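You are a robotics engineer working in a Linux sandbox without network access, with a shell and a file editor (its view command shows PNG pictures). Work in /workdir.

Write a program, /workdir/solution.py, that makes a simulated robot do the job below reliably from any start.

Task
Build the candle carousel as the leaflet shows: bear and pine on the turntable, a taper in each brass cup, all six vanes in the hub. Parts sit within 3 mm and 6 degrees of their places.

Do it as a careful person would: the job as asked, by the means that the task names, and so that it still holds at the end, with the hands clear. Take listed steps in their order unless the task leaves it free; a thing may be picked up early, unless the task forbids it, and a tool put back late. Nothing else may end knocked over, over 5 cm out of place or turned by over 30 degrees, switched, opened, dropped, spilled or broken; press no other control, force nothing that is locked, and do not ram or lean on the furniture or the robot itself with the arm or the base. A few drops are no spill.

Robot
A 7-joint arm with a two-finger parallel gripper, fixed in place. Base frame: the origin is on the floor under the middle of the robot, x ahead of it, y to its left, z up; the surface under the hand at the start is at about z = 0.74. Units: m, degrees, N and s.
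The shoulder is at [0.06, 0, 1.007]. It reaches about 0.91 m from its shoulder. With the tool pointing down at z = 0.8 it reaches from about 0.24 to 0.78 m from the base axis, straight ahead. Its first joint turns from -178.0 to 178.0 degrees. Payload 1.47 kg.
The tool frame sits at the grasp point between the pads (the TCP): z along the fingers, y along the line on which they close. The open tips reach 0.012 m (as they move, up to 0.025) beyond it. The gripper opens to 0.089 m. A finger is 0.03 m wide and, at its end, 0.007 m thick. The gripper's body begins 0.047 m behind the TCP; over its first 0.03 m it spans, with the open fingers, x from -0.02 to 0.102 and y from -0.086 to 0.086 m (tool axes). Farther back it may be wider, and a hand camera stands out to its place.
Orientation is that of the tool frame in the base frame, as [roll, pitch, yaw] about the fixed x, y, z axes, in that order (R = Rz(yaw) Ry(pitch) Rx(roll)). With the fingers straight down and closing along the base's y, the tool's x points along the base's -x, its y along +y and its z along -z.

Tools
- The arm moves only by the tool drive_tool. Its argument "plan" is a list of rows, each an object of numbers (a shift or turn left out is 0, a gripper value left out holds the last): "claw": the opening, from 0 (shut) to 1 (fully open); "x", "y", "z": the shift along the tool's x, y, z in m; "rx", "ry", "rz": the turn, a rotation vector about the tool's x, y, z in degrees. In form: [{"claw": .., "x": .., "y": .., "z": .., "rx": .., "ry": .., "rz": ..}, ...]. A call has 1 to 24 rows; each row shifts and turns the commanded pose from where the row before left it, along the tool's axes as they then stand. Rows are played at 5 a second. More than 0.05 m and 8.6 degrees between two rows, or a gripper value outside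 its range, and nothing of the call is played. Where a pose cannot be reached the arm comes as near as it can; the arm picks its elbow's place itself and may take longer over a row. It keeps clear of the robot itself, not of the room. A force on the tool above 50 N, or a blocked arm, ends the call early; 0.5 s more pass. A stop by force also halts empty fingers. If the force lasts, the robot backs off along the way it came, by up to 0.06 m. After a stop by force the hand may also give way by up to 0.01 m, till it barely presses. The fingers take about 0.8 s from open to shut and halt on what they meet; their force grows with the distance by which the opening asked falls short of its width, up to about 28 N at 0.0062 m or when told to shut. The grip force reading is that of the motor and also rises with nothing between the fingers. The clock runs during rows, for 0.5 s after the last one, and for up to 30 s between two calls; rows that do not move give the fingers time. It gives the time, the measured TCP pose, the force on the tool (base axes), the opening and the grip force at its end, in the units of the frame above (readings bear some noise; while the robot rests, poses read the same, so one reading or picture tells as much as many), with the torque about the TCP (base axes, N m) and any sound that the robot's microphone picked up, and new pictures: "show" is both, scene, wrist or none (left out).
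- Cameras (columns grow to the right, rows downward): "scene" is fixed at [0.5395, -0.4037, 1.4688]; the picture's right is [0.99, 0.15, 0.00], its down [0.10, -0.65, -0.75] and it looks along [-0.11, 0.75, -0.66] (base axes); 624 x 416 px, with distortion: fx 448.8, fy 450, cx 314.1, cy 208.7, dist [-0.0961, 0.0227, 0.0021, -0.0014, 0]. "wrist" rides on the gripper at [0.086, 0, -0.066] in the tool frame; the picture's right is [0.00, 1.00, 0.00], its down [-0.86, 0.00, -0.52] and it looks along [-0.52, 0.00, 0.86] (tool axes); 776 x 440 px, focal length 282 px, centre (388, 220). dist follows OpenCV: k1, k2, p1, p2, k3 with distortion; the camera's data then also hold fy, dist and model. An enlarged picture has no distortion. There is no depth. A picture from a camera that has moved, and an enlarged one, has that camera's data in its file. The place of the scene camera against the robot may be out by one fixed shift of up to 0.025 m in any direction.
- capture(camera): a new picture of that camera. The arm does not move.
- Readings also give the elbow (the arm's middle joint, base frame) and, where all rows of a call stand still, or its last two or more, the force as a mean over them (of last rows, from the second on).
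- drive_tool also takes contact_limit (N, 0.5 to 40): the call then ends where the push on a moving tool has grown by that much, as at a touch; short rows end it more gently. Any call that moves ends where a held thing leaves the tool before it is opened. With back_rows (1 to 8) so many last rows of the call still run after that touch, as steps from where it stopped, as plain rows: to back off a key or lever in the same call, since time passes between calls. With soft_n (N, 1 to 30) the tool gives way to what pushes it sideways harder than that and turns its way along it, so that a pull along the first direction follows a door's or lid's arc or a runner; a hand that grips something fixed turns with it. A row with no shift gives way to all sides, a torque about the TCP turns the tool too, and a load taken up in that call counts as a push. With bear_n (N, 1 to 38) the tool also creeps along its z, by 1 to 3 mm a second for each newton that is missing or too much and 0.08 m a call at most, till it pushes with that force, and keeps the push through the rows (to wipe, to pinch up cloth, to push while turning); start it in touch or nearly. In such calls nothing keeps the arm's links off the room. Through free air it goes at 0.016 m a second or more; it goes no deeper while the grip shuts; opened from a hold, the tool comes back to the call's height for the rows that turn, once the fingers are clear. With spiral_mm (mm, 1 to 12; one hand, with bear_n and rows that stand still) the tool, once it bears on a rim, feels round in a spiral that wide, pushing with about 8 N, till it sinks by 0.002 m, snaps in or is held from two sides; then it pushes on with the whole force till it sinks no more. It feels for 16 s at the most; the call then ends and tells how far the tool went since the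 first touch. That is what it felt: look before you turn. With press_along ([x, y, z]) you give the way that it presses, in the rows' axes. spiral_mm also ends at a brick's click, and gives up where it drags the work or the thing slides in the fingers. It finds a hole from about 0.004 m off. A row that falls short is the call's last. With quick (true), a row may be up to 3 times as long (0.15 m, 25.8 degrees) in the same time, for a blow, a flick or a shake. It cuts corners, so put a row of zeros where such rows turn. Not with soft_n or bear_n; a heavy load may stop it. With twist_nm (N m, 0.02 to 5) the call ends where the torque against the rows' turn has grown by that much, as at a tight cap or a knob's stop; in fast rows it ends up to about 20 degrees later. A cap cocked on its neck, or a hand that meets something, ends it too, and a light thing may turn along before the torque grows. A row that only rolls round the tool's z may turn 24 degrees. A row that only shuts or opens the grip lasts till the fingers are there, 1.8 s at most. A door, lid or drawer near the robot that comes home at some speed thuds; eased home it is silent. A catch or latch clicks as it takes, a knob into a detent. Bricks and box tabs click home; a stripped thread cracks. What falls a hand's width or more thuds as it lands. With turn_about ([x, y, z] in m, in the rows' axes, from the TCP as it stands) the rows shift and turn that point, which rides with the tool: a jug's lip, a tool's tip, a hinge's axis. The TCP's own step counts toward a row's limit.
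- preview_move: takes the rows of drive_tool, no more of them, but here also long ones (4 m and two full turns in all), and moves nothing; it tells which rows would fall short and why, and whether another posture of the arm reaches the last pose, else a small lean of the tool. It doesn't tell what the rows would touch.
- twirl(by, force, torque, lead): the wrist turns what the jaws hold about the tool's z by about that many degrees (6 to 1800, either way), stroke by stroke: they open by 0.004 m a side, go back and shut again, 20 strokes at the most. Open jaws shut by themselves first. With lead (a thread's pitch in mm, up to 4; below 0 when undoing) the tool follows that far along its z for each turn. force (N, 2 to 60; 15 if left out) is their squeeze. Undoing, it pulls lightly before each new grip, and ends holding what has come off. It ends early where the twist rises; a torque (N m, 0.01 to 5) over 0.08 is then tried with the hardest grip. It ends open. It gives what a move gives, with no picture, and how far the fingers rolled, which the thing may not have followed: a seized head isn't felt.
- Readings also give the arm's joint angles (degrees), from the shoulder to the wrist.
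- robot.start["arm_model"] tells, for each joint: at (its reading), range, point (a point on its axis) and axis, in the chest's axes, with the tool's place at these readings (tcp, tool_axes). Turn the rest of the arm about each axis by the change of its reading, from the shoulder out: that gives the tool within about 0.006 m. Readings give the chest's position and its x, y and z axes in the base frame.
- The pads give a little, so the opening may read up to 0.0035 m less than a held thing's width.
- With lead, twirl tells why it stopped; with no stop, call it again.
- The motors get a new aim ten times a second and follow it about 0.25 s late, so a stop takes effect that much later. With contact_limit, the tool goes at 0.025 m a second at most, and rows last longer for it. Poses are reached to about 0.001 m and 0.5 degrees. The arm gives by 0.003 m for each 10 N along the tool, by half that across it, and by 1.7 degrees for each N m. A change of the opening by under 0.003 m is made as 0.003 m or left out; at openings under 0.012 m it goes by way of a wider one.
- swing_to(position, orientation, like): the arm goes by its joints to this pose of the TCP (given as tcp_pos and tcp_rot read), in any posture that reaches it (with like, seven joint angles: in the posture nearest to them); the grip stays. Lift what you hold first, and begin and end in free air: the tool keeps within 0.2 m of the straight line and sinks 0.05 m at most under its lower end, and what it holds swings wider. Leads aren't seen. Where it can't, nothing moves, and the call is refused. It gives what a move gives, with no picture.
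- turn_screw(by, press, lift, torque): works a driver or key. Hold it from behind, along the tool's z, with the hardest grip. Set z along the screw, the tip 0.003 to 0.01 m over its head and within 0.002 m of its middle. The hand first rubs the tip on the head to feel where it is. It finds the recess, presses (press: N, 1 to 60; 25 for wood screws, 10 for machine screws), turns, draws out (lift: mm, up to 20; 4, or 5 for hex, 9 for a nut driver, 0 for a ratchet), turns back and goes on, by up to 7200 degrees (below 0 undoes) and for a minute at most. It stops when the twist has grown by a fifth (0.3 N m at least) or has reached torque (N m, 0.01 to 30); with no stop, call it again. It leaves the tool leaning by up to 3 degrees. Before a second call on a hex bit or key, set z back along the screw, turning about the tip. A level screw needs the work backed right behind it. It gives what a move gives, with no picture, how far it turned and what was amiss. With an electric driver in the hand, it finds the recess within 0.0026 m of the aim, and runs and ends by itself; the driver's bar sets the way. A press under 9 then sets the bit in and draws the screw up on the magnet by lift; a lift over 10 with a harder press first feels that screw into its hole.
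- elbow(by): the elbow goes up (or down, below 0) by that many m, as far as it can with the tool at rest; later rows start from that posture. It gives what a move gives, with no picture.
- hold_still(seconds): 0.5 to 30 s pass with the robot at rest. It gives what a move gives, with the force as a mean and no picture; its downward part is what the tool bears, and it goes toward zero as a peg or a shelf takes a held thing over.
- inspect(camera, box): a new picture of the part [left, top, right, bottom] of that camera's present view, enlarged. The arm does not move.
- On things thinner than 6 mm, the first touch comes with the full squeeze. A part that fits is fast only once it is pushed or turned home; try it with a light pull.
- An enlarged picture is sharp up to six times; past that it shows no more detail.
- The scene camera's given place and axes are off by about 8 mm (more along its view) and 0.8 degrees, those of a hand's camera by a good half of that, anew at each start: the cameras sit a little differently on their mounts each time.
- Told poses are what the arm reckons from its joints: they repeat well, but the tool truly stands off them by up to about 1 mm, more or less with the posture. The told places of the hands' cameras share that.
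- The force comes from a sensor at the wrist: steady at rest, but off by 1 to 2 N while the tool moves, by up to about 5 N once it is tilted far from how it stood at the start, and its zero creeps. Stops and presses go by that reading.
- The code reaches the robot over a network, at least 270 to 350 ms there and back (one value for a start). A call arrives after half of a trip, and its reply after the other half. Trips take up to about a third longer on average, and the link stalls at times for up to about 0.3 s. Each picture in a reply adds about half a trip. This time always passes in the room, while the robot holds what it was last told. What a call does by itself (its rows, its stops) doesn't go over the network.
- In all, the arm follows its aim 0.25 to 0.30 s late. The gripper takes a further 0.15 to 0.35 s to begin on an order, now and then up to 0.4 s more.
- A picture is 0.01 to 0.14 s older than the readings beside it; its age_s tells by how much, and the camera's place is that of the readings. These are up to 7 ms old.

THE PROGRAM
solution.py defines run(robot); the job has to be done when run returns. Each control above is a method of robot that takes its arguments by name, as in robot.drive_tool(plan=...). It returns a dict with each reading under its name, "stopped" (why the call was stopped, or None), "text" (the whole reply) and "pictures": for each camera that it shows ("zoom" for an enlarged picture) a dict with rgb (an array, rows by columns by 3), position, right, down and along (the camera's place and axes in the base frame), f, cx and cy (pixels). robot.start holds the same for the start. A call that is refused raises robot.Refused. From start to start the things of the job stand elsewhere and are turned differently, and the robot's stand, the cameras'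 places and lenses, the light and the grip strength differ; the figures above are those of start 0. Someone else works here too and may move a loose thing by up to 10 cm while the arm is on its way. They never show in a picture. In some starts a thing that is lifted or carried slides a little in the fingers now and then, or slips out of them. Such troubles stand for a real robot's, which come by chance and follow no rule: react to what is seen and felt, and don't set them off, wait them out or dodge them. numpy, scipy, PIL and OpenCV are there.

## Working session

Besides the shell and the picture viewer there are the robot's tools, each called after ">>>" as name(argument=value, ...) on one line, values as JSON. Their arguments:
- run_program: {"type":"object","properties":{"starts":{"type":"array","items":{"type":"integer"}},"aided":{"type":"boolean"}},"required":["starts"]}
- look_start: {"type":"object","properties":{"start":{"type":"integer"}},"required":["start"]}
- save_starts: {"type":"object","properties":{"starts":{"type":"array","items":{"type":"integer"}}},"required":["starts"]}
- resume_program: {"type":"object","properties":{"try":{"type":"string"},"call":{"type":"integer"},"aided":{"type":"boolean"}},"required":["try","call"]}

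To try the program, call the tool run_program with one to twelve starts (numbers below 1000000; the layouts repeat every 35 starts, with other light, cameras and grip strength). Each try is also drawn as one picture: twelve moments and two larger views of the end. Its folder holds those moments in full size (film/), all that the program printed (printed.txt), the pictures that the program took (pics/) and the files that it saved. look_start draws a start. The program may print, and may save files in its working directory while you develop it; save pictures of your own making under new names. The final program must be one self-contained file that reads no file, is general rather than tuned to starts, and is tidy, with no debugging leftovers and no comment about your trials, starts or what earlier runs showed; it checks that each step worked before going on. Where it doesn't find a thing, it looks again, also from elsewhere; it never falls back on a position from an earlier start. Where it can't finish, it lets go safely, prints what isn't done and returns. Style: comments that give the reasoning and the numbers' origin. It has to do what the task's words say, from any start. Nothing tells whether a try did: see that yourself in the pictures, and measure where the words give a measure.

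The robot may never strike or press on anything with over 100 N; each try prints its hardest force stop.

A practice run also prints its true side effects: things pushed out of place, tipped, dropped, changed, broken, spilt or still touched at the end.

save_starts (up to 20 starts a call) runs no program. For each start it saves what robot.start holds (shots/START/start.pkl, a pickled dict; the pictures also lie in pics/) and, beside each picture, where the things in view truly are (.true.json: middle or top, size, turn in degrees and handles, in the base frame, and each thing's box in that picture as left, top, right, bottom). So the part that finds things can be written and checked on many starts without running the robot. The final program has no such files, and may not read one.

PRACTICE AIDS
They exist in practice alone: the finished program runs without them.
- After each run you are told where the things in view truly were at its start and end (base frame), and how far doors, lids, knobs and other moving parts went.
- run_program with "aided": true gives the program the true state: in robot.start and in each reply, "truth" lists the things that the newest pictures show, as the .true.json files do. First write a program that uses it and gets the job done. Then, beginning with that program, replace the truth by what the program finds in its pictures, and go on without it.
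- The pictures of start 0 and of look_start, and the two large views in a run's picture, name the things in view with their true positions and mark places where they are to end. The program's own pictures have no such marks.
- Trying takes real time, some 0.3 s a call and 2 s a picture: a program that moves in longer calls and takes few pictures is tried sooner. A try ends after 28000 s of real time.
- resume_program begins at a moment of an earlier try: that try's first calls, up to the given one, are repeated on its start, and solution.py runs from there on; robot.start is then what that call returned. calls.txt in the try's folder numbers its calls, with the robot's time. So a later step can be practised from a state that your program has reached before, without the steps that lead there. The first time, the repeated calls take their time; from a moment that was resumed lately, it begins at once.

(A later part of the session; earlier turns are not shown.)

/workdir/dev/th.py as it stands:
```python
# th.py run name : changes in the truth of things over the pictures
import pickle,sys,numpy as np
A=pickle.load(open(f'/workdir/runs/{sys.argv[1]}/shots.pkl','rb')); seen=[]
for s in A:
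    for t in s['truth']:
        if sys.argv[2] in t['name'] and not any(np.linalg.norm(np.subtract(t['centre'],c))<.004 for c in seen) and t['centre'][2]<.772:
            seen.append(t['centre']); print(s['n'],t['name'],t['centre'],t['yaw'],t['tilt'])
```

```bash
cd /workdir; cat src/70_planning.py
```

```text
# ---------------------------------------------------------------------------
# Grasps, and room for the hand
# ---------------------------------------------------------------------------

GAP = 4 * MM        # between an open pad and the part: the looks are good to about 1 mm
STANDOFF = 45 * MM  # how far the hand stands back from a grasp, along its fingers
# Added to the hand's boxes when planning; the fingers are measured closely, the body roughly.
PADDING = MM * np.array([0, 0.5, 1.5, 2, 2, 2, 5, 6, 6, 6, 10])[:, None, None] * [[-1], [1]]

# tool is the tool's pose in the part's frame, and hold the same once the pads have shut; a grasp
# that is not firm only serves to move a part to where it can be taken better.
Grasp = collections.namedtuple("Grasp", "tool hold width cost firm")
DOWNWARD = rot("x", 180)


def padded_boxes(opening):
    boxes = hand_boxes(opening)
    return np.where(boxes == 0, 0, boxes + PADDING)


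def pinches(centre, frames, width, pitches, depths, sides=(0,), cost=0.0, firm=True):
    """Grasps that close along each frame's y on a point of the part (mm).

    The fingers come along the frame's z, pitched about y. depths tell how far their tips go
    past the point, the best first, and sides how far it lies off the middle of the pads.
    """
    for frame, pitch, depth, side in itertools.product(frames, pitches, depths, sides):
        tool = (shift(*np.array(centre) * MM) @ frame @ rot("y", pitch)
                @ shift(side * MM, 0, depth * MM - fingertip(width * MM)))
        yield Grasp(tool, tool, width * MM, cost + 0.08 * (depths[0] - depth) + 0.04 * abs(side), firm)


def both_ways(frame=DOWNWARD):
    return [frame, frame @ rot("z", 180)]


def fan(*angles):
    return sorted({sign * angle for angle in angles for sign in (1, -1)}, key=abs)


def vane_grasps():
    rolls = fan(0, 8, 16, 24, 32, 44, 56, 66, 80, 90, 100, 120, 135, 150, 165) + [180]
    # With the peg towards the camera, it and its socket are seen as it goes in.
    for frame, cost in zip(both_ways(), (2.5, 0.0)):
        for roll, x in itertools.product(rolls, (20, 24, 14)):
            # The pads turn the shank flat from 10 degrees off; beyond, it jams on its corners.
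            width = np.abs(rot("x", roll)[1, 1:3]) @ (7.8, 12)
            askew = np.sqrt(abs(wrap(roll, 90)) / 4) + 1.5 * (abs(roll) > 45) + abs(20 - x) / 30
            for grasp in pinches((x, 0, 6), [rot("x", roll) @ frame], width, fan(0, 8, 16, 28, 42),
                                 (3.5, 2, 0.5), cost=cost + askew, firm=abs(roll) < 10):
                yield grasp._replace(hold=rolled(-roll * grasp.firm) @ grasp.tool)
    yield from pinches((0, 0, -7.5), both_ways(rot("z", 90)), 8, fan(0, 20, 40, 60), (5, 2),
                       (0, 7, -7), cost=3, firm=False)


def squared(tool, opening):
    """The hold on a vane's shank once the pads have shut. The opening tells whether they have turned
    it flat on its sides (7.8 mm) or on its top and bottom (11.7 mm)."""
    roll = wrap(np.degrees(np.arctan2(tool[2, 1], tool[1, 1])), 180)
    if opening < 8.5 * MM:
        return rolled(-roll) @ tool
    return rolled(np.copysign(90, roll) - roll) @ tool if opening < 12.2 * MM and abs(roll) > 50 else tool


def upright_grasps(kind):
    around, sides = [spin @ DOWNWARD for spin in spins(20, 360)], (0, 7, -7)
    if kind is TURNTABLE:
        yield from pinches((0, 0, 143), around, 10, fan(0, 15, 30, 45), (6.5, 3), sides)
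        yield from pinches((0, 0, 95), around, 18, fan(50, 65, 80), (10,), cost=1)
    elif kind in (BEAR, PINE):
        yield from pinches((-2, 0, 33) if kind is BEAR else (0, 0, 34), both_ways(), 8,
                           fan(0, 15, 30, 40, 50, 60), (10, 5), sides)
        # Far out the fingers have to lean outward, whichever way the figure faces.
        yield from (grasp._replace(cost=grasp.cost + 6) for grasp in fallen_grasps(kind))
    elif kind is TAPER:
        yield from pinches((0, 0, 60), around, 18, fan(0, 15, 30, 45, 60), (10, 5))
    else:
        yield from pinches((0, 0, 10), around, 56.4, fan(0, 15, 30, 45, 55, 65), (7, 3), sides)


def fallen_grasps(kind):
    """Grasps about whose closing line a fallen part can be turned up again; a figure is taken by
    its widest points. So near the table, tilted pads can only use a corner."""
    around = [spin @ DOWNWARD for spin in spins(15, 360)]
    edgewise = both_ways(rot("z", 90) @ DOWNWARD)
    centre, frames, width = {TURNTABLE: ((0, 0, 80), around, 18), TAPER: ((0, 0, 60), around, 18),
                             BEAR: ((3.7, 0, 29), edgewise, 45.6), PINE: ((0, 0, 18.5), edgewise, 38),
                             HUB: ((0, 0, 9), around, 56.4)}[kind]
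    pitches = fan(*range(30, 181 if kind is HUB else 106, 15))
    yield from pinches(centre, frames, width, pitches, (6, 2), (0, 10, -10), firm=kind is TAPER)
    if kind in (BEAR, PINE):
        # Lying crosswise far out, it can only be fetched nearer, by the rim of its foot.
        rim = [frame for roll in fan(90) for frame in both_ways(rot("x", roll))]
        yield from pinches((0, 0, 5), rim, 10, fan(0, 15, 30, 45), (-6, -8), (0, 8, -8), 4, firm=False)


def opened(grasp):
    return grasp.width + 2 * GAP


def hover_over(tool):
    """Where the hand waits for a last look: back along its fingers, and above the part."""
    return shift(z=0.02) @ tool @ shift(z=-STANDOFF)


def raised(rise, outward):
    """A shift up a part's way: straight for the 30 mm near its seat, and from there 25 mm outward,
    which keeps the hand off the turntable's shaft and collar."""
    return shift(*(rise * UP + outward * np.clip((rise - 0.03) / 2, 0, 0.025)))


@functools.lru_cache(None)
def grasps_of(kind, fallen=False):
    """The grasps in which the hand meets the part with its pads alone."""
    def blindness(grasp):
        """From 0 to 1 as the camera sees less than a fifth of the part's lowest 12 mm."""
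        foot = some(kind.shape.cloud[kind.shape.cloud[:, 2] < kind.nose[2] + 12 * MM], 80)
        bodies = [(kind.shape, np.eye(4)), (hand_shape(round(grasp.width / MM)), grasp.tool)]
        return max(0, 1 - 5 * (~hidden(foot, (grasp.tool @ MOUNT)[:3, 3], bodies)).mean())

    def fits(grasp):
        points = apply(inv(grasp.tool), kind.shape.cloud)
        points = points[points[:, 2] < 0.03]
        return (box_clearance(hand_boxes(grasp.width + 2.4 * MM), points).min() > 0.6 * MM
                and box_clearance(padded_boxes(opened(grasp))[2:], points).min() > 2 * MM)
    grasps = vane_grasps() if kind is VANE else fallen_grasps(kind) if fallen else upright_grasps(kind)
    return [grasp._replace(cost=grasp.cost + (4 * blindness(grasp) if grasp.firm else 0))
            for grasp in grasps if fits(grasp)]


def tightness(room):
    """The cost of having so little room; under 1 mm is too little."""
    return 6 * max(0, 1 - room / (6 * MM)) ** 2 if room >= MM else np.inf


def over_table(grasps, T):
    """For a part at T: the grasps that leave the hand room above the table, and what that costs."""
    lows = [apply(T @ grasp.tool, box_corners(padded_boxes(opened(grasp))))[..., 2].min() for grasp in grasps]
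    return [(grasp, tightness(low - TABLE)) for grasp, low in zip(grasps, lows) if low - TABLE >= MM]


def landings(kind, grasp):
    """The best ways to set a part so held on a level surface: (cost, side, pose over the origin).

    Its usual side is best. To keep the hand off the surface, the part may be let go leaning
    so far that it still falls onto that side, or from up to 12 mm."""
    hand, ways = apply(grasp.tool, box_corners(padded_boxes(opened(grasp))).reshape(-1, 3)), []
    for (side, rest), angle in itertools.product(enumerate(kind.rests), range(0, kind.slack + 1, 9)):
        T = pose(turn(unit(np.cross((rest @ grasp.tool)[:3, 2], -UP)) * np.radians(angle))) @ rest
        lowest, upward = (apply(T, kind.shape.corners)[:, 2].min(), (T @ grasp.tool)[2, 2])
        drop = max(0, lowest - apply(T, hand)[:, 2].min() + 3 * MM)
        if drop < 12 * MM:
            ways.append((12 * side + angle / 15 + drop / (3 * MM) + 2 * (1 + upward), side,
                         shift(*-apply(T, kind.shape.centre)[:2], drop - lowest) @ T))
    return sorted(ways, key=lambda way: way[0])[:2]


class Space:
    """The room that the table and the things on it leave; never told as more than 40 mm.
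    `swept` is the same less all that the hub's vanes may spin through."""

    def __init__(self, scene, *but, disc=()):
        clouds = [thing.cloud for thing in scene.things if thing not in but]
        self.cloud = np.vstack([*clouds, *disc, scene.strangers, [(0, 0, 0)]])
        self.tree = cKDTree(self.cloud)
        self.swept = Space(scene, *but, disc=scene.disc()) if not disc and scene.disc() else self

    def for_hand(self, tool, opening):
        boxes, room = padded_boxes(opening), 0.04
        points = (self.cloud - tool[:3, 3]) @ tool[:3, :3]
        points = points[(points[:, 2] < 0.07) & (np.abs(points[:, 1]) < 0.13)
                        & (np.abs(points[:, 0] - 0.03) < 0.13)]
        # A thinned cloud narrows the search down to the points that can be the nearest.
        for stride, slack in ((16, 0.012), (1, 0)):
            if len(points):
                distance = box_clearance(boxes, points[::stride])
                room = min(room, distance.min())
                points = points[np.repeat(distance < room + slack + 0.02, stride)[:len(points)]]
        return min(room, apply(tool, box_corners(boxes))[..., 2].min() - TABLE)

    def for_points(self, points, radius=0.0):
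        distance = self.tree.query(points, distance_upper_bound=radius + 0.04)[0].min()
        return min(distance - radius, points[:, 2].min() - radius - TABLE, 0.04)

    def for_grasp(self, tool, grasp, rise, outward):
        """The least room as the open hand comes or goes along its fingers, and as the shut one
        comes from above or goes up."""
        moves = [(tool @ shift(z=-back), opened(grasp)) for back in (0, 0.012, 0.027, STANDOFF)]
        moves += [(hover_over(tool), opened(grasp))]
        moves += [(raised(up, outward) @ tool, grasp.width) for up in np.arange(0, rise + 0.01, 0.018)]
        room = 1.0
        for T, opening in moves:
            room = min(room, self.for_hand(T, opening))
            if room < MM:
                break
        return room

    def roofs(self, tool, grasp):
        """Whether anything may come to bar the straight way up from a grasp."""
        return any(self.swept.for_hand(shift(z=up) @ hover_over(tool), grasp.width) < 5 * MM
                   for up in (0, 0.06, 0.12))


# ---------------------------------------------------------------------------
# Choosing grasps, view points and ways
# ---------------------------------------------------------------------------

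def posture_cost(joints, room):
    """Low for postures well within the joints' ranges, with elbow and forearm upright."""
    cost = 3 * np.clip(1 - room / 20, 0, 1) ** 2 + 0.3 * (joints[:, 2] ** 2 + joints[:, 4] ** 2)
    return np.where(room < 3, np.inf, cost)


def cheapest(costs, extra, patience):
    """The index for which costs + extra(index) is least, or None, and that sum. extra is never
    below 0 and takes long to work out, so the search ends once little is left to gain."""
    choice, least = None, np.inf
    for count, index in enumerate(np.argsort(costs)[:patience]):
        if costs[index] + count / 200 >= least:
            break
        total = costs[index] + extra(index)
        if total < least:
            choice, least = index, total
    return choice, least


def lift_height(part):
    """Enough to draw a part out of whatever holds it, and to clear the low things around."""
    return 0.04 + part.kind.entry * (not part.standing)


# Where a part is to go: its pose, how far above that the way down has to be free, what the
# choice costs and, unless it is the bare table: the (parent, seat), the part's spin in the seat,
# and the direction away from the shaft.
Goal = collections.namedtuple("Goal", "pose rise cost home spin outward", defaults=(None, None, 0))
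Plan = collections.namedtuple("Plan", "cost grasp goal")
NO_PLAN = Plan(np.inf, None, None)
# The cost of putting a part down and taking it anew; a plain, roomy plan costs 1 or 2.
DETOUR = 8
# How far (m) the farthest point of hand or load moves for a radian of each joint.
SWEEP = np.array([0.75, 0.75, 0.5, 0.55, 0.3, 0.35, 0.15])


class Planner:
    def __init__(self, arm, scene):
        self.arm, self.chain, self.scene = arm, arm.chain, scene
        self.shunned = []  # tool poses at which something went wrong

    @contextlib.contextmanager
    def attempt(self, tool):
        """If what is done at this tool pose meets a setback, later plans prefer other poses."""
        try:
            yield
        except Setback:
            self.shunned.append(tool)
            raise

    def bearing(self, point):
        """Azimuth and distance of a point from the shoulder."""
        x, y = point[:2] - self.chain.shoulder[:2]
        return np.degrees(np.arctan2(y, x)), np.hypot(x, y)

    def postures(self, tools):
        """Joints and costs for tool poses; fingers that point up or into the table are out."""
        joints, costs = np.zeros((len(tools), 7)), np.full(len(tools), np.inf)
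        worth = (tools[:, 2, 2] < -0.1) & (tools[:, 2, 3] > TABLE - 0.02)
        if worth.any():
            joints[worth], room = self.chain.inverse(tools[worth])
            costs[worth] = posture_cost(joints[worth], room) + 0.5 * (1 + tools[worth, 2, 2])
        for T in self.shunned:
            # Within 30 mm and 25 degrees; a turn's matrix has the trace 1 + 2 cos(angle).
            costs += 3 * ((np.linalg.norm(tools[:, :3, 3] - T[:3, 3], axis=1) < 0.03)
                          & ((tools[:, :3, :3] * T[:3, :3]).sum((1, 2)) > 2.81))
        return joints, costs

    def station_cost(self, space, tool, joints, grasp, rise, outward=0):
        """The cost of tight room around a grasp, and of the reach to the ends of its ways."""
        room = space.for_grasp(tool, grasp, rise, outward)
        if room < MM or space.for_points(self.chain.link_spheres(joints[None])[0], 0.06) < 0.01:
            return np.inf
        ends = [hover_over(tool)] + [raised(min(rise, up), outward) @ tool for up in (0.07, 0.11, 0.15)]
        costs = posture_cost(*self.chain.inverse(ends, joints))
        # Higher than 70 mm, the arm can go by its joints if it must.
        return tightness(room) + 0.5 * max(*costs[:2], min(costs.max(), 8)) + 10 * space.roofs(tool, grasp)

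    def transfer(self, part, choices, most=None, held=False):
        """The best of these (grasp, goals) to take the part with, and its best goal; only the `most`
        that promise best are tried. For a part that is held, only the goal's side counts."""
        space, grasps = Space(self.scene, part), [grasp for grasp, _ in choices]
        costs, held = np.array([grasp.cost for grasp in grasps]), held or part is self.arm.load
        if grasps and not held:
            taking, cost = self.postures(part.pose @ np.array([grasp.tool for grasp in grasps]))
            costs = costs + cost

        @functools.lru_cache(None)
        def take_cost(k):
            return 0 if held else self.station_cost(space, part.pose @ grasps[k].tool, taking[k],
                                                    grasps[k], lift_height(part))

        promise = costs + [min((goal.cost for goal in goals), default=np.inf) for _, goals in choices]
        tried = (k for k in np.argsort(promise) if promise[k] < np.inf and not (most and take_cost(k) == np.inf))
        pairs = [(k, goal) for k in itertools.islice(tried, most) for goal in choices[k][1]]
        if not pairs:
            return NO_PLAN
        puts = np.array([goal.pose @ (grasps[k].hold if goal.home else grasps[k].tool) for k, goal in pairs])
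        putting, cost = self.postures(puts)

        def extra(index):
            k, goal = pairs[index]
            if take_cost(k) == np.inf:
                return np.inf
            return take_cost(k) + self.station_cost(space, puts[index], putting[index], grasps[k],
                                                    goal.rise, goal.outward)

        index, cost = cheapest(cost + [costs[k] + goal.cost for k, goal in pairs], extra, 6000)
        return NO_PLAN if index is None else Plan(cost, grasps[pairs[index][0]], pairs[index][1])

    def plan(self, part, to_seat=True):
        """Straight to a seat if that goes well, else to a place where the part is easier to take."""
        if part is self.arm.load:
            grasps = [Grasp(inv(part.local), inv(part.local), self.arm.opening, 0, part.firm)]
        else:
            grasps = [grasp for grasp, _ in over_table(grasps_of(part.kind, lean(part.pose) > 45), part.pose)]
        seats = self.seat_goals(part.kind) if to_seat else []
        direct = self.transfer(part, [(grasp, seats) for grasp in grasps if grasp.firm])
        if direct.cost < DETOUR:
            return direct
        spots = functools.lru_cache(None)(lambda side: self.table_spots(part, side))
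        relay = self.transfer(part, [(grasp, self.table_goals(part, grasp, spots)) for grasp in grasps], 80)
        return direct if direct.cost < relay.cost + DETOUR else relay._replace(cost=relay.cost + DETOUR)

    def seat_goals(self, kind):
        """The places that the next part of this kind may take, in each turn that it may have."""
        homes, base = self.scene.open_seats(kind), self.scene.one(BASE)
        if kind is VANE:
            # As in the leaflet: every other socket first, so that the hub stays in balance.
            threes = [[home for home in homes if any(home[1] is seat for seat in SOCKETS[k::2])]
                      for k in (0, 1)]
            homes = next((three for three in threes if 0 < len(three) < 3), homes)
        top = max(thing.corners[:, 2].max() for thing in self.scene.family(base))
        step, goals = 30 if kind in (TURNTABLE, TAPER) else kind.period, []
        for (parent, seat), spin in itertools.product(homes, spins(step, 360)):
            askew = wrap(heading(spin), 180) * (kind is TURNTABLE)
            if kind in PLAY:
                # With its rings to the arm's left and right, the turntable offers both alike; turned
                # so, the hub has no socket straight away from the arm, where the wrist's range ends.
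                spin = rot("z", self.bearing(base.centre)[0] + 90 - heading(parent.pose)) @ spin
            T = parent.pose @ seat @ spin
            rise = max(top - apply(T, kind.nose)[2], kind.entry) + 0.025
            outward = unit((T - parent.pose)[:3, 3] * (1, 1, 0)) * (kind in (BEAR, PINE, TAPER))
            goals.append(Goal(T, rise, (askew / 40) ** 2, (parent, seat), spin, outward))
        return goals

    def free_spots(self, part, count=4):
        """Places well within the table, at an easy reach and far from other things."""
        cloud = Space(self.scene, part).swept.cloud
        x, y = np.meshgrid(*2 * [np.arange(-0.7, 0.7, 0.02)])
        reach, places = np.hypot(x, y).ravel(), np.c_[x.ravel(), y.ravel()] + self.chain.shoulder[:2]
        free = np.minimum(cKDTree(cloud[:, :2]).query(places)[0], -beyond(self.scene.outline, places))
        free -= np.linalg.norm((part.kind.shape.corners - part.kind.shape.centre)[:, :2], axis=1).max()
        worth = np.minimum(free, 0.07) - 2 * (reach - 0.45) ** 2
        worth[(free < 0.02) | (reach < 0.3) | (reach > 0.68)] = -np.inf
        spots = []
        while len(spots) < count and worth.max() > -np.inf:
            spots.append((places[worth.argmax()], 20 * (0.07 - worth.max())))
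            worth[np.linalg.norm(places - spots[-1][0], axis=1) < 0.08] = -np.inf
        return spots

    def table_spots(self, part, side):
        """(frame, cost) on the bare table. Best are those that leave a part on this side turned so
        that the arm can take it on from there: to its seat, or else to a better side."""
        kind, rest = part.kind, part.kind.rests[side]
        grasps = [grasp._replace(cost=grasp.cost + cost)
                  for grasp, cost in over_table(grasps_of(kind, side > 0), shift(z=TABLE) @ rest)]
        if side:
            onward = min(grasps, key=lambda grasp: grasp.cost + (landings(kind, grasp) or [(99,)])[0][0])
        else:
            seats = self.seat_goals(kind)
            onward = self.transfer(part, [(grasp, seats) for grasp in grasps if grasp.firm], held=True).grasp
        spots = [(shift(*place, TABLE) @ spin, cost) for place, cost in self.free_spots(part)
                 for spin in spins(30, 360)]
        onward, space = onward or grasps[0], Space(self.scene, part)
        tools = np.reshape([frame @ rest @ onward.tool for frame, _ in spots], (-1, 4, 4))
        later = [min(cost + self.station_cost(space, tool, joints, onward, 0.05), 10)
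                 for tool, joints, cost in zip(tools, *self.postures(tools))]
        # To put it back as it lies would gain nothing.
        return [(frame, cost + min(more - min(later), 8) + 8 * alike(kind, frame @ rest, part.pose, 0.03, 20))
                for (frame, cost), more in zip(spots, later)]

    def table_goals(self, part, grasp, spots):
        ways = landings(part.kind, grasp)
        if part is self.arm.load:
            # As a last resort it is put down as it hangs, with the fingers just clear of the table.
            hand = apply(self.arm.pose, box_corners(padded_boxes(opened(grasp))))
            lowest = min(hand[..., 2].min() - 3 * MM, part.corners[:, 2].min())
            ways.append((40, 0, shift(*-part.centre[:2], -lowest) @ part.pose))
        return [Goal(frame @ T, 0.05, cost + spot_cost) for cost, side, T in ways for frame, spot_cost in spots(side)]

    def view_point(self, points, things, distance, earlier, turned=False):
        """A tool pose from which the camera sees the points (of these things) from
        a new side or, with turned, with the hand turned anew."""
        centre, tools, sights = (points.min(0) + points.max(0)) / 2, [], []
        rays = unit(np.array([(0, 0, 1), (0, -0.4, 1), (0.45, -0.2, 1), (-0.45, -0.2, 1)]))
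        for yaw, tilt, ray, back in itertools.product(range(-150, 151, 30), (-10, 10, 30, 50), rays,
                                                      (distance, distance + 0.08)):
            T = pointing_down(self.bearing(centre)[0] + yaw, tilt)
            sights.append((T @ MOUNT)[:3, :3] @ ray)
            tools.append(shift(*(centre - back * sights[-1] - (T @ MOUNT)[:3, 3])) @ T)
        tools, sights = np.array(tools), np.array(sights)
        joints, costs = self.postures(tools)
        costs += 0.3 * np.abs(joints - self.arm.joints).max(1) + 2.5 * (1 + sights[:, 2])
        costs[1::2] += 1
        for view in earlier:
            apart = np.arccos(np.clip(sights @ unit(centre - view.camera[:3, 3]), -1, 1))
            costs += 3 * np.clip(1 - apart / np.radians(40), 0, 1)
            costs += 4 * turned * np.clip(tools[:, :3, 0] @ view.tool[:3, 0], 0, 1)
        space, bodies, load = Space(self.scene).swept, self.scene.bodies(*things), self.arm.load
        probes, hand = some(points, 30), hand_shape(round(self.arm.opening / MM))

        def extra(index):
            tool = tools[index]
            if self.room_at(space, joints[index:index + 1])[0] < 0.035:
                return np.inf
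            own = [(hand, tool)] + ([(load.kind.shape, tool @ load.local)] if load else [])
            return 4 * hidden(probes, (tool @ MOUNT)[:3, 3], bodies + own).mean()

        index, _ = cheapest(costs, extra, 300)
        if index is None:
            raise Setback("there is no place to look from")
        return tools[index]

    def room_at(self, space, joints):
        """The room for hand, forearm and load in each posture."""
        rooms, load = [], self.arm.load
        for tool, links in zip(self.chain.forward(joints)[0], self.chain.link_spheres(joints)):
            rooms.append(min(space.for_hand(tool, self.arm.opening), space.for_points(links, 0.06)))
            if load:
                points = apply(tool @ load.local, some(load.kind.shape.cloud, 300))
                rooms[-1] = min(rooms[-1], space.for_points(points))
        return np.array(rooms)

    def above(self, joints, height):
        """A posture with the tool raised to that height, if it is lower: straight up or nearly
        where the reach allows that, else by leaning the whole arm back at the shoulder."""
        tool = self.chain.forward(joints[None])[0][0]
        if height < tool[2, 3] + 0.01:
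            return []
        outward = unit((tool[:3, 3] - self.chain.shoulder) * (1, 1, 0))
        found, room = self.chain.inverse([shift(*(out * outward + (height - tool[2, 3]) * UP)) @ tool
                                          for out in (0, -0.03, 0.03, -0.06, 0.06)], joints)
        leaning = np.tile(joints, (60, 1))
        leaning[:, 1] = np.linspace(joints[1], self.chain.limits[1, 0], 60)
        leaning = leaning[self.chain.forward(leaning)[0][:, 2, 3] > height]
        return [*found[room > 1], *leaning][:1]

    def safe_height(self, start, end):
        """The tool's height for passing over all that someone might have pushed into its way."""
        track, load = self.chain.forward(np.linspace(start, end, 12))[0], self.arm.load
        own = box_corners(hand_boxes(self.arm.opening)).reshape(-1, 3)
        own = np.r_[own, apply(load.local, load.kind.shape.corners)] if load else own
        # Within 0.2 m of the track: 0.1 for the push and 0.1 for the hand.
        near = cKDTree(track[:, :2, 3])
        tops = [thing.corners[:, 2].max() for thing in self.scene.things
                if thing.kind is not LEAFLET and near.query(thing.corners[:, :2])[0].min() < 0.2]
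        return max(tops, default=TABLE) - (track[:, 2, :3] @ own.T).min() + 0.025

    def squeeze(self, way, space):
        """From 0 where a way keeps the room wanted, 30 mm and less near its ends, to 1 where it
        keeps only half of that."""
        steps = np.vstack([way[0]] + [np.linspace(a, b, 2 + int((np.abs(b - a) * SWEEP).max() / 0.02))[1:]
                                      for a, b in zip(way, way[1:])])
        track, rooms = self.chain.forward(steps)[0][:, :3, 3], self.room_at(space, steps)
        away, ends = np.linalg.norm(track[:, None] - track[[0, -1]], axis=2), rooms[[0, -1]]
        wanted = np.minimum((ends - 0.3 * np.abs(ends) + 0.1 * away).min(1), 0.03)
        return max(0, ((wanted - rooms) / (np.maximum(wanted / 2, 0) + MM)).max())

    def roomiest(self, ways, space):
        """The first of these ways that has its room, else the least squeezed, else None. If that
        can be, it also keeps clear of wherever the hub's vanes may spin."""
        best, least = None, np.inf
        for way in ways:
            squeeze = self.squeeze(way, space)
            if squeeze < 1 and space.swept is not space:
                squeeze = (squeeze + min(self.squeeze(way, space.swept), 1)) / 2
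            if squeeze < min(least, 1):
                best, least = way, squeeze
            if least < 0.05:
                break
        return best

    def ways_up(self, joints, height):
        """Ways from a posture to that height: straight up, or first aside from under the carousel."""
        yield [joints, *self.above(joints, height)]
        tool = self.chain.forward(joints[None])[0][0]
        for base in self.scene.all(BASE):
            away = unit((tool[:3, 3] - base.centre) * (1, 1, 0))
            steps, room = self.chain.inverse([shift(*apply(rot("z", angle), length * away)) @ tool
                                              for length in (0.05, 0.1, 0.15) for angle in fan(0, 55)], joints)
            yield from ([joints, step, *self.above(step, height)] for step in steps[room > 1])

    def route(self, joints):
        """Postures to swing through: the lowest way up, over and down that is safe. Low, since a part
        that slips falls least."""
        space = Space(self.scene)

        def over(height):
            up, down = (self.roomiest(self.ways_up(end, height), space) or [end]
                        for end in (self.arm.joints, joints))
            return up + down[::-1]

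        heights = self.safe_height(self.arm.joints, joints) + np.array([0, 0.05, 0.1, 0.16, 0.24, -0.06, -0.12])
        way = self.roomiest(map(over, heights), space)
        if way is None:
            raise Setback("there is no free way for the arm")
        return [q for a, b in zip(way, way[1:]) for q in self.chain.swings(a, b)]

    def reach(self, tools, station=None):
        """Postures for tool poses and their room; near a station, in the posture planned for it."""
        return self.chain.inverse(tools, None if station is None else self.chain.inverse(station)[0])

    def travel(self, goal, station=None):
        (joints,), (room,) = self.reach(goal, station)
        if room < 0:
            raise Setback("the place is out of reach")
        for q in self.route(joints)[:-1]:
            self.arm.swing(self.chain.forward(q[None])[0][0], q)
        self.arm.swing(goal, joints)
```

```bash
cd /workdir; grep -n '#66[0-9]\|#65[6-9]\|#67[0-2]' runs/020_start152/log.txt | cut -c1-260; dev/py dev/th.py 020_start152 vane3 2>&1 | tail -12; ls runs/020_start152 runs/020_start152/film | head -40
```

```text
1142:      #656 inspect [276, 132, 503, 260]
1147:      #657 drive t1327.6 n2 [0.4075, 0.1167, 0.8553] [179.9, 10.1, 134.5] w0.0208 F[0.8, -0.5, 0.1] q[22, -12, 0, 151, -15, 38, -100] ''
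1148:      #658 swing t1329.4 n0 [0.4078, 0.1168, 0.9889] [179.8, 10.4, 134.6] w0.0208 F[0.4, 0.1, 0.5] q[24, -24, 0, 138, -11, 63, -106] ''
1149:      #659 swing t1332.4 n0 [0.4118, 0.0853, 0.9849] [-179.2, -2.6, 21.8] w0.0208 F[-0.1, 0.1, 0.1] q[12, -24, 1, 138, 2, 64, -10] ''
1150:      #660 swing t1335.5 n0 [0.4202, 0.0569, 0.9883] [-178.5, 11.8, -90.5] w0.0208 F[-0.1, 0.6, -0.2] q[2, -23, 0, 137, 13, 64, 87] ''
1151:      #661 swing t1337.2 n0 [0.42, 0.0565, 0.8366] [-178.7, 12.0, -90.4] w0.0208 F[-0.3, 0.5, 0.1] q[4, -8, 0, 151, 20, 37, 79] ''
1152:      #662 inspect [210, 134, 544, 324]
1154:      #663 drive t1339.2 n2 [0.4195, 0.056, 0.817] [-178.6, 11.9, -90.4] w0.0208 F[-0.2, 0.3, 0.2] q[4, -5, 0, 152, 22, 33, 77] ''
1155:      #664 drive t1342.3 n11 [0.4207, 0.0663, 0.7723] [-178.6, 11.9, -90.4] w0.0208 F[-0.2, 0.2, -0.3] q[6, 4, 2, 152, 29, 24, 72] ''
1156:      #665 drive t1344.3 n2 [0.4207, 0.0662, 0.7725] [-178.6, 11.9, -90.4] w0.0124 F[-0.2, 0.2, -0.3] q[6, 4, 2, 152, 29, 24, 72] ''
1157:      #666 drive t1347.6 n12 [0.4204, 0.0654, 0.8254] [-178.6, 11.9, -90.4] w0.0124 F[-0.3, 0.3, -0.4] q[5, -6, 1, 151, 21, 34, 79] ''
1158:      #667 inspect [148, 188, 592, 440]
1162:      #668 swing t1351.9 n0 [0.4281, 0.0686, 1.0172] [-177.5, 12.5, -90.3] w0.0 F[0.0, 0.2, 1.2] q[2, -23, 1, 133, 14, 68, 89] ''
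1164:      #669 swing t1353.7 n0 [0.5029, 0.0831, 1.1003] [-180.0, 0.0, -78.4] w0.0 F[0.4, 0.2, -0.1] q[4, -5, 6, 101, 1, 84, 88] ''
1165:      #670 drive t1355.4 n2 [0.5027, 0.0829, 1.1001] [-180.0, 0.1, -78.5] w0.0199 F[0.3, 0.2, -0.2] q[4, -5, 6, 101, 1, 84, 88] ''
1167:      #671 swing t1358.4 n0 [0.2478, 0.4669, 1.1034] [180.0, -15.0, 68.3] w0.0199 F[-0.1, 0.1, -0.1] q[64, -7, 4, 107, 1, 65, -1] ''
1168:      #672 inspect [0, 0, 776, 440]
python3.13: can't open file '/workdir/dev/dev/th.py': [Errno 2] No such file or directory
runs/020_start152:
calls.txt
film
film.png
log.txt
pics
printed.txt
shots.pkl
solution.py

runs/020_start152/film:
00_0s.png
01_54s.png
02_172s.png
03_276s.png
04_427s.png
05_816s.png
06_1066s.png
07_1455s.png
08_1802s.png
09_2218s.png
10_3033s.png
11_3282s.png
```

```bash
cd /workdir; cat src/40_arm.py src/30_kit.py
```

```text
# ---------------------------------------------------------------------------
# The hand and the arm
# ---------------------------------------------------------------------------

FULL_OPENING = 0.089
# The hand camera in the tool frame, as given with the robot (it looks 31 degrees inward).
MOUNT = shift(0.0865, 0, -0.0663) @ rot("y", -31.1) @ rot("z", 90)
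# The mast of the robot's stand, from the shoulder; the arm's links stop 0.11 m short of it.
MAST, MAST_GAP = np.array([-0.16, 0.14]), 0.11


def fingertip(opening):
    """How far the tips stand beyond the TCP: 12 mm when open, swinging on 55 mm links."""
    return 0.012 + np.sqrt(0.055 ** 2 - (opening / 2 - 0.009) ** 2) - 0.042


def hand_boxes(opening):
    """Boxes (low corner, high corner) round the half of the hand with y >= 0."""
    y, z = opening / 2 / MM, fingertip(opening) / MM
    return MM * np.array([
        [(-15, y, z - 40), (15, y + 7, z)],                     # pad
        [(-9, y, z - 52), (9, y + 13, z - 8)],                  # plate behind it
        [(-14, y, z - 52), (14, y + 20, z - 35)],               # its hinge
        [(-16, 0, -47), (16, y + 32, z - 46)],                  # links, widening upward
        [(-16, 0, -105), (16, min(y + 53, 87), z - 54)],
        [(-20, 0, -80), (20, 52, -47)],                         # housing
        [(-28, 0, -152), (28, 52, -77)],
        [(-50, 0, -125), (0, 20, -83)],                         # connector
        [(75, 0, -94), (114, 14, -55)],                         # camera
        [(0, 0, -160), (100, 20, -85)],                         # its bracket
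        [(-46, 0, -290), (46, 46, -150)]])                      # wrist


def box_clearance(boxes, points):
    """Distance from the boxes, mirrored in y, to each point (tool frame); below 0 within."""
    folded = np.c_[points[:, 0], np.abs(points[:, 1]), points[:, 2]][:, None]
    low = np.where(boxes[:, 0] == 0, -1, boxes[:, 0]) * (0, 1, 0) + boxes[:, 0] * (1, 0, 1)
    outside = np.maximum(low - folded, folded - boxes[:, 1])
    return (np.sqrt((np.maximum(outside, 0) ** 2).sum(2)) + np.minimum(outside.max(2), 0)).min(1)


def box_corners(boxes):
    """Eight corners of each box and of its mirror image."""
    pick = np.array(list(itertools.product((0, 1), repeat=3)))
    corners = boxes[:, pick, np.arange(3)]
    return np.r_[corners, corners * (1, -1, 1)]


def pointing_down(yaw, tilt=0.0):
    """Tool axes with x towards `yaw` and the fingers tilted from straight down towards it."""
    return rot("z", yaw) @ rot("x", 180) @ rot("y", tilt)


class Kinematics:
    """The arm's chain from robot.start, for many postures at once (radians)."""

    def __init__(self, start):
        model, chest = start["arm_model"], np.array(start["chest position"])
        self.zero, self.limits = np.radians(model["at"]), np.radians(model["range"])
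        self.points, self.axes = model["point"] + chest, unit(np.array(model["axis"]))
        self.tool = pose(Rotation.from_matrix(np.transpose(model["tool_axes"])).as_matrix(),
                         model["tcp"] + chest)
        self.shoulder = self.points[1]
        # Narrower than the joints allow: the elbow stays over the stand and upright; the arm is
        # straight with joint 4 near 22 and folded at 170; a forearm rolled far is near a flip; a
        # wrist bent farther brings the camera against the forearm.
        self.limits[1:6] = np.radians([(-48, 110), (-55, 55), (27, 168), (-88, 88), (-80, 140)])

    def forward(self, q):
        """Tool poses, and a point on and the direction of each joint's axis."""
        R, t = np.tile(np.eye(3), (len(q), 1, 1)), np.zeros((len(q), 3))
        points, axes = np.zeros((2, len(q), 7, 3))
        for j in range(7):
            points[:, j], axes[:, j] = R @ self.points[j] + t, R @ self.axes[j]
            R = R @ Rotation.from_rotvec(np.outer(q[:, j] - self.zero[j], self.axes[j])).as_matrix()
            t = points[:, j] - R @ self.points[j]
        T = np.tile(np.eye(4), (len(q), 1, 1))
        T[:, :3, :3], T[:, :3, 3] = R, t
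        return T @ self.tool, points, axes

    def inverse(self, poses, seed=None):
        """Elbow-up postures for the poses, and the room left to the nearest limit (degrees;
        2 mm from the mast count as one)."""
        poses = np.reshape(poses, (-1, 4, 4))
        if seed is None:
            wrist = poses[:, :3, 3] - 0.25 * poses[:, :3, 2] - self.shoulder
            q = np.tile(np.radians([0, 25, 0, 85, 0, 60, 0]), (len(poses), 1))
            q[:, 0] = np.arctan2(wrist[:, 1], wrist[:, 0])
            left = np.swapaxes(self.forward(q)[0], 1, 2)[:, :3, :3] @ poses[:, :3, :3]
            q[:, 6] = np.arctan2(left[:, 1, 0] - left[:, 0, 1], left[:, 0, 0] + left[:, 1, 1])
        else:
            q = np.array(seed, float) * np.ones((len(poses), 1))
        # A faint pull keeps the elbow upright (joint 3) and the forearm unrolled (joint 5), and a
        # stronger one keeps joint 1 from turning the upper arm towards the mast.
        pull, farthest = np.array([0, 0, 2e-4, 0, 2e-5, 0, 0]), np.radians(95) * np.eye(7)[0]
        for step in range(24):
            T, points, axes = self.forward(q)
            miss = np.c_[poses[:, :3, 3] - T[:, :3, 3],
                         0.2 * turn_vector(poses[:, :3, :3] @ np.swapaxes(T[:, :3, :3], 1, 2))]
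            J = np.concatenate([np.cross(axes, T[:, None, :3, 3] - points), 0.2 * axes], 2)
            weight = (pull + 1e-3 * (q > farthest) * (farthest > 0)) * (step < 18)
            change = np.linalg.solve(J @ np.swapaxes(J, 1, 2) + (weight + 1e-4)[:, None] * np.eye(7),
                                     J @ miss[..., None] - (weight * (q - farthest))[..., None])[..., 0]
            q += change / np.maximum(1, np.abs(change).max(1) / 0.4)[:, None]
            q[:, 3] = np.maximum(q[:, 3], np.radians(23))
        if seed is None:
            q[:, 6] = wrap(q[:, 6], 2 * np.pi)
        room = np.degrees(np.minimum(q - self.limits[:, 0], self.limits[:, 1] - q)).min(1)
        links = np.concatenate([np.linspace(points[:, j], points[:, j + 2], 8) for j in (1, 3)])
        apart = np.linalg.norm(links[..., :2] - self.shoulder[:2] - MAST, axis=2).min(0)
        room = np.minimum(room, (apart - MAST_GAP) / (2 * MM))
        # With joints 2 and 6 both near 0 the arm is singular, and rows throw it about.
        room = np.minimum(room, np.degrees(np.hypot(q[:, 1], q[:, 5])) - 15)
        return q, np.where(np.linalg.norm(miss, axis=1) < MM, room, -99)

    def swings(self, start, end):
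        """Postures that cut a way by the joints into short swings. Where the tool would stray 0.2 m
        from the straight line or sink 0.05 m, swing_to makes for some other posture; these keep
        within 0.4 of both."""
        track = self.forward(np.linspace(start, end, 9))[0][:, :3, 3]
        line = np.linspace(track[0], track[-1], 9)
        if (np.linalg.norm(track - line, axis=1).max() < 0.08 and track[:, 2].min() > line[:, 2].min() - 0.02
                and np.abs(end - start).max() < np.radians(120)):
            return [end]
        return self.swings(start, (start + end) / 2) + self.swings((start + end) / 2, end)

    def link_spheres(self, q):
        """Centres of 60 mm spheres that cover the forearm and the wrist."""
        points = self.forward(q)[1]
        share = np.linspace(0, 1, 7)[:, None]
        forearm = points[:, None, 3] * (1 - share) + points[:, None, 5] * share
        return np.concatenate([forearm, points[:, None, 5:7].mean(2)], 1)


def between(A, B, step=0.04):
    """Poses along the straight line from A (left out) to B, within a row's limits."""
    distance, angle = gap(A, B)
    count = int(max(1, np.ceil(distance / step), np.ceil(angle / 8)))
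    change = np.r_[B[:3, 3] - A[:3, 3], turn_vector(B[:3, :3] @ A[:3, :3].T)]
    return [nudge(A, change * (k + 1) / count) for k in range(count)]


class Arm:
    """Moves the tool. Rows count from the commanded pose, so that is tracked as `aim`.

    The tool stands off its told pose by up to 1 mm, with the posture. Each picture tells
    where it is by the camera's reckoning, and `error` carries that on to the moves nearby.
    """

    def __init__(self, robot):
        self.robot, self.chain = robot, Kinematics(robot.start)
        self.load, self.error = None, np.eye(4)
        self.note(robot.start)
        self.aim = self.pose

    def note(self, reply):
        self.pose = pose(Rotation.from_euler("xyz", reply["tcp_rot"], degrees=True).as_matrix(),
                         reply["tcp_pos"]) @ self.error
        self.joints, self.opening = np.radians(reply["joint angles"]), reply["width"]
        return reply["stopped"]

    def correct(self, tool):
        change = inv(self.pose) @ tool
        self.pose, self.aim, self.error = tool, self.aim @ change, self.error @ change

    def follow(self, poses, **options):
        """Play the poses as rows. Tells whether a touch ended them early."""
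        poses = [T for A, B in zip([self.aim, *poses], poses) for T in between(A, B, 0.045)]
        for first in range(0, len(poses), 24):
            batch, rows = poses[first:first + 24], []
            for A, B in zip([self.aim, *batch], batch):
                step = inv(A) @ B
                values = np.r_[step[:3, 3], np.degrees(turn_vector(step[:3, :3]))]
                rows.append(dict(zip(("x", "y", "z", "rx", "ry", "rz"), values.tolist())))
            stopped = self.note(self.robot.drive_tool(plan=rows, **options))
            if stopped:
                # The aim stays on the rows' line, as far along it as the tool got.
                line = [T for A, B in zip([self.aim, *batch], batch) for T in between(A, B, MM / 4)]
                batch = [min(line, key=lambda T: np.dot(gap(T, self.pose), (1, 0.002)))]
            if self.arrive(batch[-1], stopped, "contact_limit" in options):
                return True
        return False

    def arrive(self, aim, stopped, feeling=False):
        """Take stock after a move. Beyond the joints' dead band (1 mm, 0.5 degrees) the
        reading is trusted over the tracked aim, whose small errors add up on long ways."""
        distance, angle = gap(aim, self.pose)
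        self.aim = pose((self.pose if angle > 0.8 else aim)[:3, :3],
                        (self.pose if distance > 1.5 * MM else aim)[:3, 3])
        if self.load and ("left" in str(stopped) or self.opening < 3 * MM):
            name, self.load = self.load.kind.name, None
            raise Setback(f"the {name} slipped out of the fingers")
        if (stopped and not feeling) or distance > 12 * MM or angle > 4:
            raise Setback(f"the arm fell short: {stopped or 'out of reach'}")
        return bool(stopped)

    def move(self, goal, step=0.04, **options):
        return self.follow(between(self.aim, goal, step) + [goal], **options)

    def settle(self, goal):
        """Come closer over or under the goal than the joints' dead band allows in one move."""
        self.move(goal, 4 * MM)
        for _ in range(3):
            miss = goal[:3, 3] - self.pose[:3, 3]
            if np.hypot(*miss[:2]) < 0.35 * MM:
                break
            self.move(shift(*miss[:2]) @ self.aim)

    def swing(self, goal, joints):
        """Go by the joints, which also undoes the elbow's drift; by rows if that is refused."""
        angles = Rotation.from_matrix(goal[:3, :3]).as_euler("xyz", degrees=True)
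        try:
            reply = self.robot.swing_to(position=goal[:3, 3].tolist(), orientation=angles.tolist(),
                                        like=np.degrees(joints).tolist())
        except self.robot.Refused:
            way = self.chain.forward(np.linspace(self.joints, joints, 12)[1:-1])[0]
            self.follow([*way, goal])
        else:
            self.error = np.eye(4)
            self.arrive(goal, self.note(reply))
            if np.abs(np.subtract(*self.chain.link_spheres(np.array([self.joints, joints])))).max() > 0.08:
                raise Setback("the arm took another posture than was asked for")

    def grip(self, opening):
        """Open or shut the fingers; the second row gives them time to come to rest."""
        claw = float(np.clip(opening / FULL_OPENING, 0, 1))
        self.note(self.robot.drive_tool(plan=[{"claw": claw}, {"claw": claw}]))

    def wait(self):
        """Stand still for a moment, to learn whether the load is still there."""
        self.arrive(self.aim, self.note(self.robot.hold_still(seconds=0.5)))


# ---------------------------------------------------------------------------
# The kit: sizes in mm, measured on the parts; z is up as they are built in
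# ---------------------------------------------------------------------------

TABLE = 0.74                # the work surface, as given with the robot
UPRIGHT = rot("x", 90)      # stands an outline up in the x-z plane
CUPS = [rot("z", 90 + 120 * k) @ shift(94.2 * MM, 0, 25 * MM) for k in range(3)]
RINGS = [rot("z", 180 * k) @ shift(39 * MM, 0, 6 * MM) @ rot("z", -90) for k in range(2)]
SOCKETS = [rot("z", 60 * k) @ shift(19.1 * MM, 0, 18 * MM) for k in range(6)]
WASHER = shift(z=28 * MM)   # where the turntable sits on the base
COLLAR = shift(z=135 * MM)  # where the hub sits on the turntable
BORES = [shift(55 * MM * k, 0, 6 * MM) for k in (-1, 0, 1)]
SLOTS = [shift(-12.8 * MM, 65 * MM * k, 24.7 * MM) @ rot("y", 5) for k in (-1, 0, 1)]


def base_shape():
    shape = Shape("red").lathe([(115, 0), (115, 16), (110, 22)], count=96)
    shape.lathe([(11, 22), (11, 28)], colour="amber")
    shape.lathe([(3, 28), (3, 77), (1.5, 79)], colour="steel")
    for cup in CUPS:
        centre = cup[:2, 3] / MM
        shape.lathe([(16, 22), (16, 23), (13, 23), (13, 40)], centre, "amber")
        shape.hole(circle(11.1, 24, centre), 40, colour="amber")
    return shape.done(4)


def turntable_shape():
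    shape = Shape("wood").lathe([(60, 0), (60, 6), (9, 6), (9, 123.1), (13, 130.4), (13, 135),
                                 (5, 135), (5, 149.1), (3.8, 151)])
    for ring in RINGS:
        centre = ring[:2, 3] / MM
        shape.lathe([(17.1, 6), (17.1, 11.7)], centre).hole(circle(15.3, 24, centre), 11.7)
    return shape.done()


def figure_shape(outline, colour):
    """A flat figure on a round foot. The foot's chamfer lies in the shade and shows no edge."""
    shape = Shape("wood").lathe([(14, 1.6), (14, 9.8)])
    shape.add_solid(np.r_[level(circle(12.5, 16), 0), level(circle(14, 16), 1.6)])
    return shape.prism(outline, -3.9, 3.9, colour, UPRIGHT).done()


def pine_shape():
    half = [(3.9, 10), (3.9, 18.5), (18.9, 18.5), (7.9, 34.5), (14.9, 34.5), (4.9, 50.5), (9.9, 50.5)]
    return figure_shape(half + [(0, 67.8)] + [(-x, z) for x, z in reversed(half)], "green")


def bear_shape():
    return figure_shape([
        (-18.7, 10), (-14.2, 10), (-11.2, 22.1), (-7.4, 10), (-2, 10), (-5, 22.4), (2.1, 23),
        (2.3, 10), (6.6, 10), (8.7, 22), (11.4, 10), (18, 10), (15.3, 14.1), (14.4, 25.2),
        (19.3, 27.6), (25, 27.7), (26.5, 29.7), (23.3, 34.8), (17.9, 38.1), (17.3, 41.2),
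        (14.7, 39.9), (9.1, 44.5), (3.6, 41.8), (-5.2, 43.3), (-13, 42.4), (-17.6, 36.7),
        (-19.1, 27.7)], "black")


def taper_shape():
    shape = Shape("amber").lathe([(9, 2.2), (9, 75.8), (3, 85.3)], smooth=True)
    shape.add_solid(np.r_[level(circle(7, 16), 0), level(circle(9, 16), 2.2)])
    return shape.lathe([(0.8, 85.3), (0.8, 91.3)], colour="steel", smooth=True).done()


def hub_shape():
    shape = Shape("red").lathe([(28.3, 0), (28.3, 18)]).hole(circle(5.5, 24), 18)
    for socket in SOCKETS:
        mouth = level(rectangle(-4.25, 4.25, -4.25, 4.25), 0) * MM
        shape.hole(apply(socket, mouth)[:, :2] / MM, 18)
    return shape.hole(circle(5.5, 24), 0, -UP).done()


def vane_shape():
    """The origin is where the peg leaves the shank; x runs out to the blade."""
    shape = Shape("wood").prism(rectangle(-4, 4, -3.9, 3.9), -11.5, 0)
    shape.add_solid(np.r_[level(rectangle(-4, 4, -3.9, 3.9), -11.5),
                          level(rectangle(-2.5, 2.5, -2.4, 2.4), -13)])
    shape.prism(rectangle(-4, 42, -3.9, 3.9), 0, 11.7)
    blade = [(36, -9), (92, -23), (104, -13), (107, 0), (104, 13), (92, 23), (36, 9)]
    return shape.prism(blade, -1.4, 1.4, frame=shift(z=6 * MM) @ rot("x", 30)).done()


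def block_shape():
    shape = Shape("wood").prism(rectangle(-85, 85, -25, 25), 0, 22)
    for bore in BORES:
        shape.hole(circle(10.2, 24, bore[:2, 3] / MM), 22)
    return shape.done(3)


def holder_shape():
    shape = Shape("wood").prism(rectangle(-32.5, 32.5, -90, 90), 0, 8)
    shape.prism(rectangle(-24.6, -2.4, -90, 90), 8, 24)
    for slot in SLOTS:
        shape.hole(rectangle(-4.25, 4.25, -4.25, 4.25) + slot[:2, 3] / MM, 24)
    return shape.done(3)


def leaflet_shape():
    """A card that leans back; its foot lies behind it, out of the arm's way."""
    card = [(-97, 0), (-94.5, 0), (47, 265), (45, 266)]
    return Shape("white").prism(card, -210, 210, frame=rot("z", 90) @ UPRIGHT).done(8)


def spins(step, period):
    return [rot("z", angle) for angle in range(0, period, step)]


class Kind:
    """A sort of thing.

    period: the turn about z after which it looks the same (0 if it is round).
    doubts: moves that change its looks so little that a fit has to try each of them.
    downs:  the sides that it may rest on, the usual one first; None is standing upright.
    slack:  how far it may lean when it is let go, and still fall onto that side.
    entry:  how far (mm) it sinks from first touching its seat to sitting in it.
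    nose:   the point (mm) that meets the seat first.
    """

    def __init__(self, name, count, shape, period, doubts=(np.eye(4),), downs=(None,), slack=0,
                 entry=0, nose=(0, 0, 0)):
        self.name, self.count, self.shape = name, count, shape
        self.period, self.doubts, self.slack = period, doubts, slack
        self.rests = [np.eye(4) if down is None else shape.resting(down) for down in downs]
        self.entry, self.nose = entry * MM, np.array(nose) * MM


def rolled(angle):
    """A vane's turn about the middle line of its shank."""
    return shift(z=6 * MM) @ rot("x", angle) @ shift(z=-6 * MM)


# A vane may lie propped on something, rolled and pitched about the middle of its blade.
PROPPED = [shift(0.07, 0, 0.006) @ rot("y", pitch) @ rot("x", roll) @ shift(-0.07, 0, -0.006)
           for pitch in (0, 14, -14, -28) for roll in (0, 25, -25)]
BASE = Kind("base", 1, base_shape(), 120, spins(15, 120))
TURNTABLE = Kind("turntable", 1, turntable_shape(), 180, spins(15, 180), [None, (1, 0, 0.3)], 36, 51)
BEAR = Kind("bear", 1, bear_shape(), 360, spins(180, 360), [None, (0, 1, 0), (0, -1, 0)], 18, 5.7)
PINE = Kind("pine", 1, pine_shape(), 180, downs=[None, (0, 1, 0)], slack=18, entry=5.7)
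TAPER = Kind("taper", 3, taper_shape(), 0, downs=[None, (1, 0, 0)], entry=15)
HUB = Kind("hub", 1, hub_shape(), 60, spins(15, 60), [None, (1, 0, 0), (0, 0, 1)], 9, 16)
VANE = Kind("vane", 6, vane_shape(), 360, PROPPED, [(0, 0, -1), (0, 1, 0), (0, -0.5, 0.87)], 27, 13,
            nose=(0, 0, -13))
BLOCK = Kind("candle block", 1, block_shape(), 180)
HOLDER = Kind("vane holder", 2, holder_shape(), 360,
              [spin @ shift(y=y * MM) for spin in spins(180, 360) for y in (0, -14, 14)])
LEAFLET = Kind("leaflet", 1, leaflet_shape(), 360)
# In the order of the search: what is easy to tell comes first, and then explains the rest.
KINDS = (BASE, LEAFLET, TURNTABLE, HUB, TAPER, HOLDER, BLOCK, BEAR, PINE, VANE)
# The steps of the leaflet: each kind of part, what it goes onto, and the seats there.
STEPS = {TURNTABLE: (BASE, [WASHER]), BEAR: (TURNTABLE, RINGS), PINE: (TURNTABLE, RINGS),
         TAPER: (BASE, CUPS), HUB: (TURNTABLE, [COLLAR]), VANE: (HUB, SOCKETS)}
# Where the kit keeps some of its parts.
STORES = {VANE: (HOLDER, SLOTS), TAPER: (BLOCK, BORES)}
```

```bash
cd /workdir; dev/py th.py 020_start152 vane3 2>&1 | tail -12; sed -n '666,672p' runs/020_start152/calls.txt | cut -c1-400; cat runs/020_start152/printed.txt | tail -20; cat dev/ov.py | head -30
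```

```text
666 1355.4 s drive_tool
667 1358.4 s swing_to
668 1358.8 s inspect
669 1361.6 s swing_to
670 1362.0 s inspect
671 1364.2 s swing_to
672 1364.5 s inspect
Not built in: vane.
# ov.py run cols n1 n2 ... -> v.jpg overlay of the program's model on its pictures
from lib import *
K={k.name:k for k in KINDS}
def shots(run):
    A=pickle.load(open(f'/workdir/runs/{run}/shots.pkl','rb')); files=sorted(glob.glob(f'/workdir/runs/{run}/pics/*_zoom.png'),key=lambda f:int(os.path.basename(f).split('_')[0]))
    for s,f in zip(A[::-1],files[::-1]): s['file']=f
    return {s['n']:s for s in A}
def view_of(run,s):
    lens=Lens(); lens.correction=s['lens']; lens.table_hue=s['hue']; T=s['told']
    rgb=cv2.imread(s['file'])[:,:,::-1].copy()
    return View(dict(rgb=rgb,f=s['f'],cx=s['centre'][0]+.5,cy=s['centre'][1]+.5,right=T[:3,0],down=T[:3,1],along=T[:3,2],position=T[:3,3]),s['opening'],lens)
def scene_of(s):
    S=Scene(); S.things=[Thing(K[n],T) for n,T,_ in s['things']]; S.outline=s['outline']; S.strangers=s['strangers']; return S
if __name__=='__main__':
    run=sys.argv[1]; A=shots(run); ims=[]; cols=int(sys.argv[2])
    for n in sys.argv[3:]:
        raw=n.endswith('r'); s=A[int(n.strip('r'))]; v=view_of(run,s); B=scene_of(s).bodies()
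        if s['load']: B.append((K[s['load'][0]].shape,v.tool@s['load'][2]))
        im=v.rgb[:,:,::-1].copy()
        if not raw:
            for b in B: overlay(v,[b],im,[x for x in B if x is not b])
        ims.append(im if cols<=2 else cv2.resize(im,None,fx=2/cols,fy=2/cols,interpolation=cv2.INTER_AREA))
    mont(ims,cols,'v.jpg')
```

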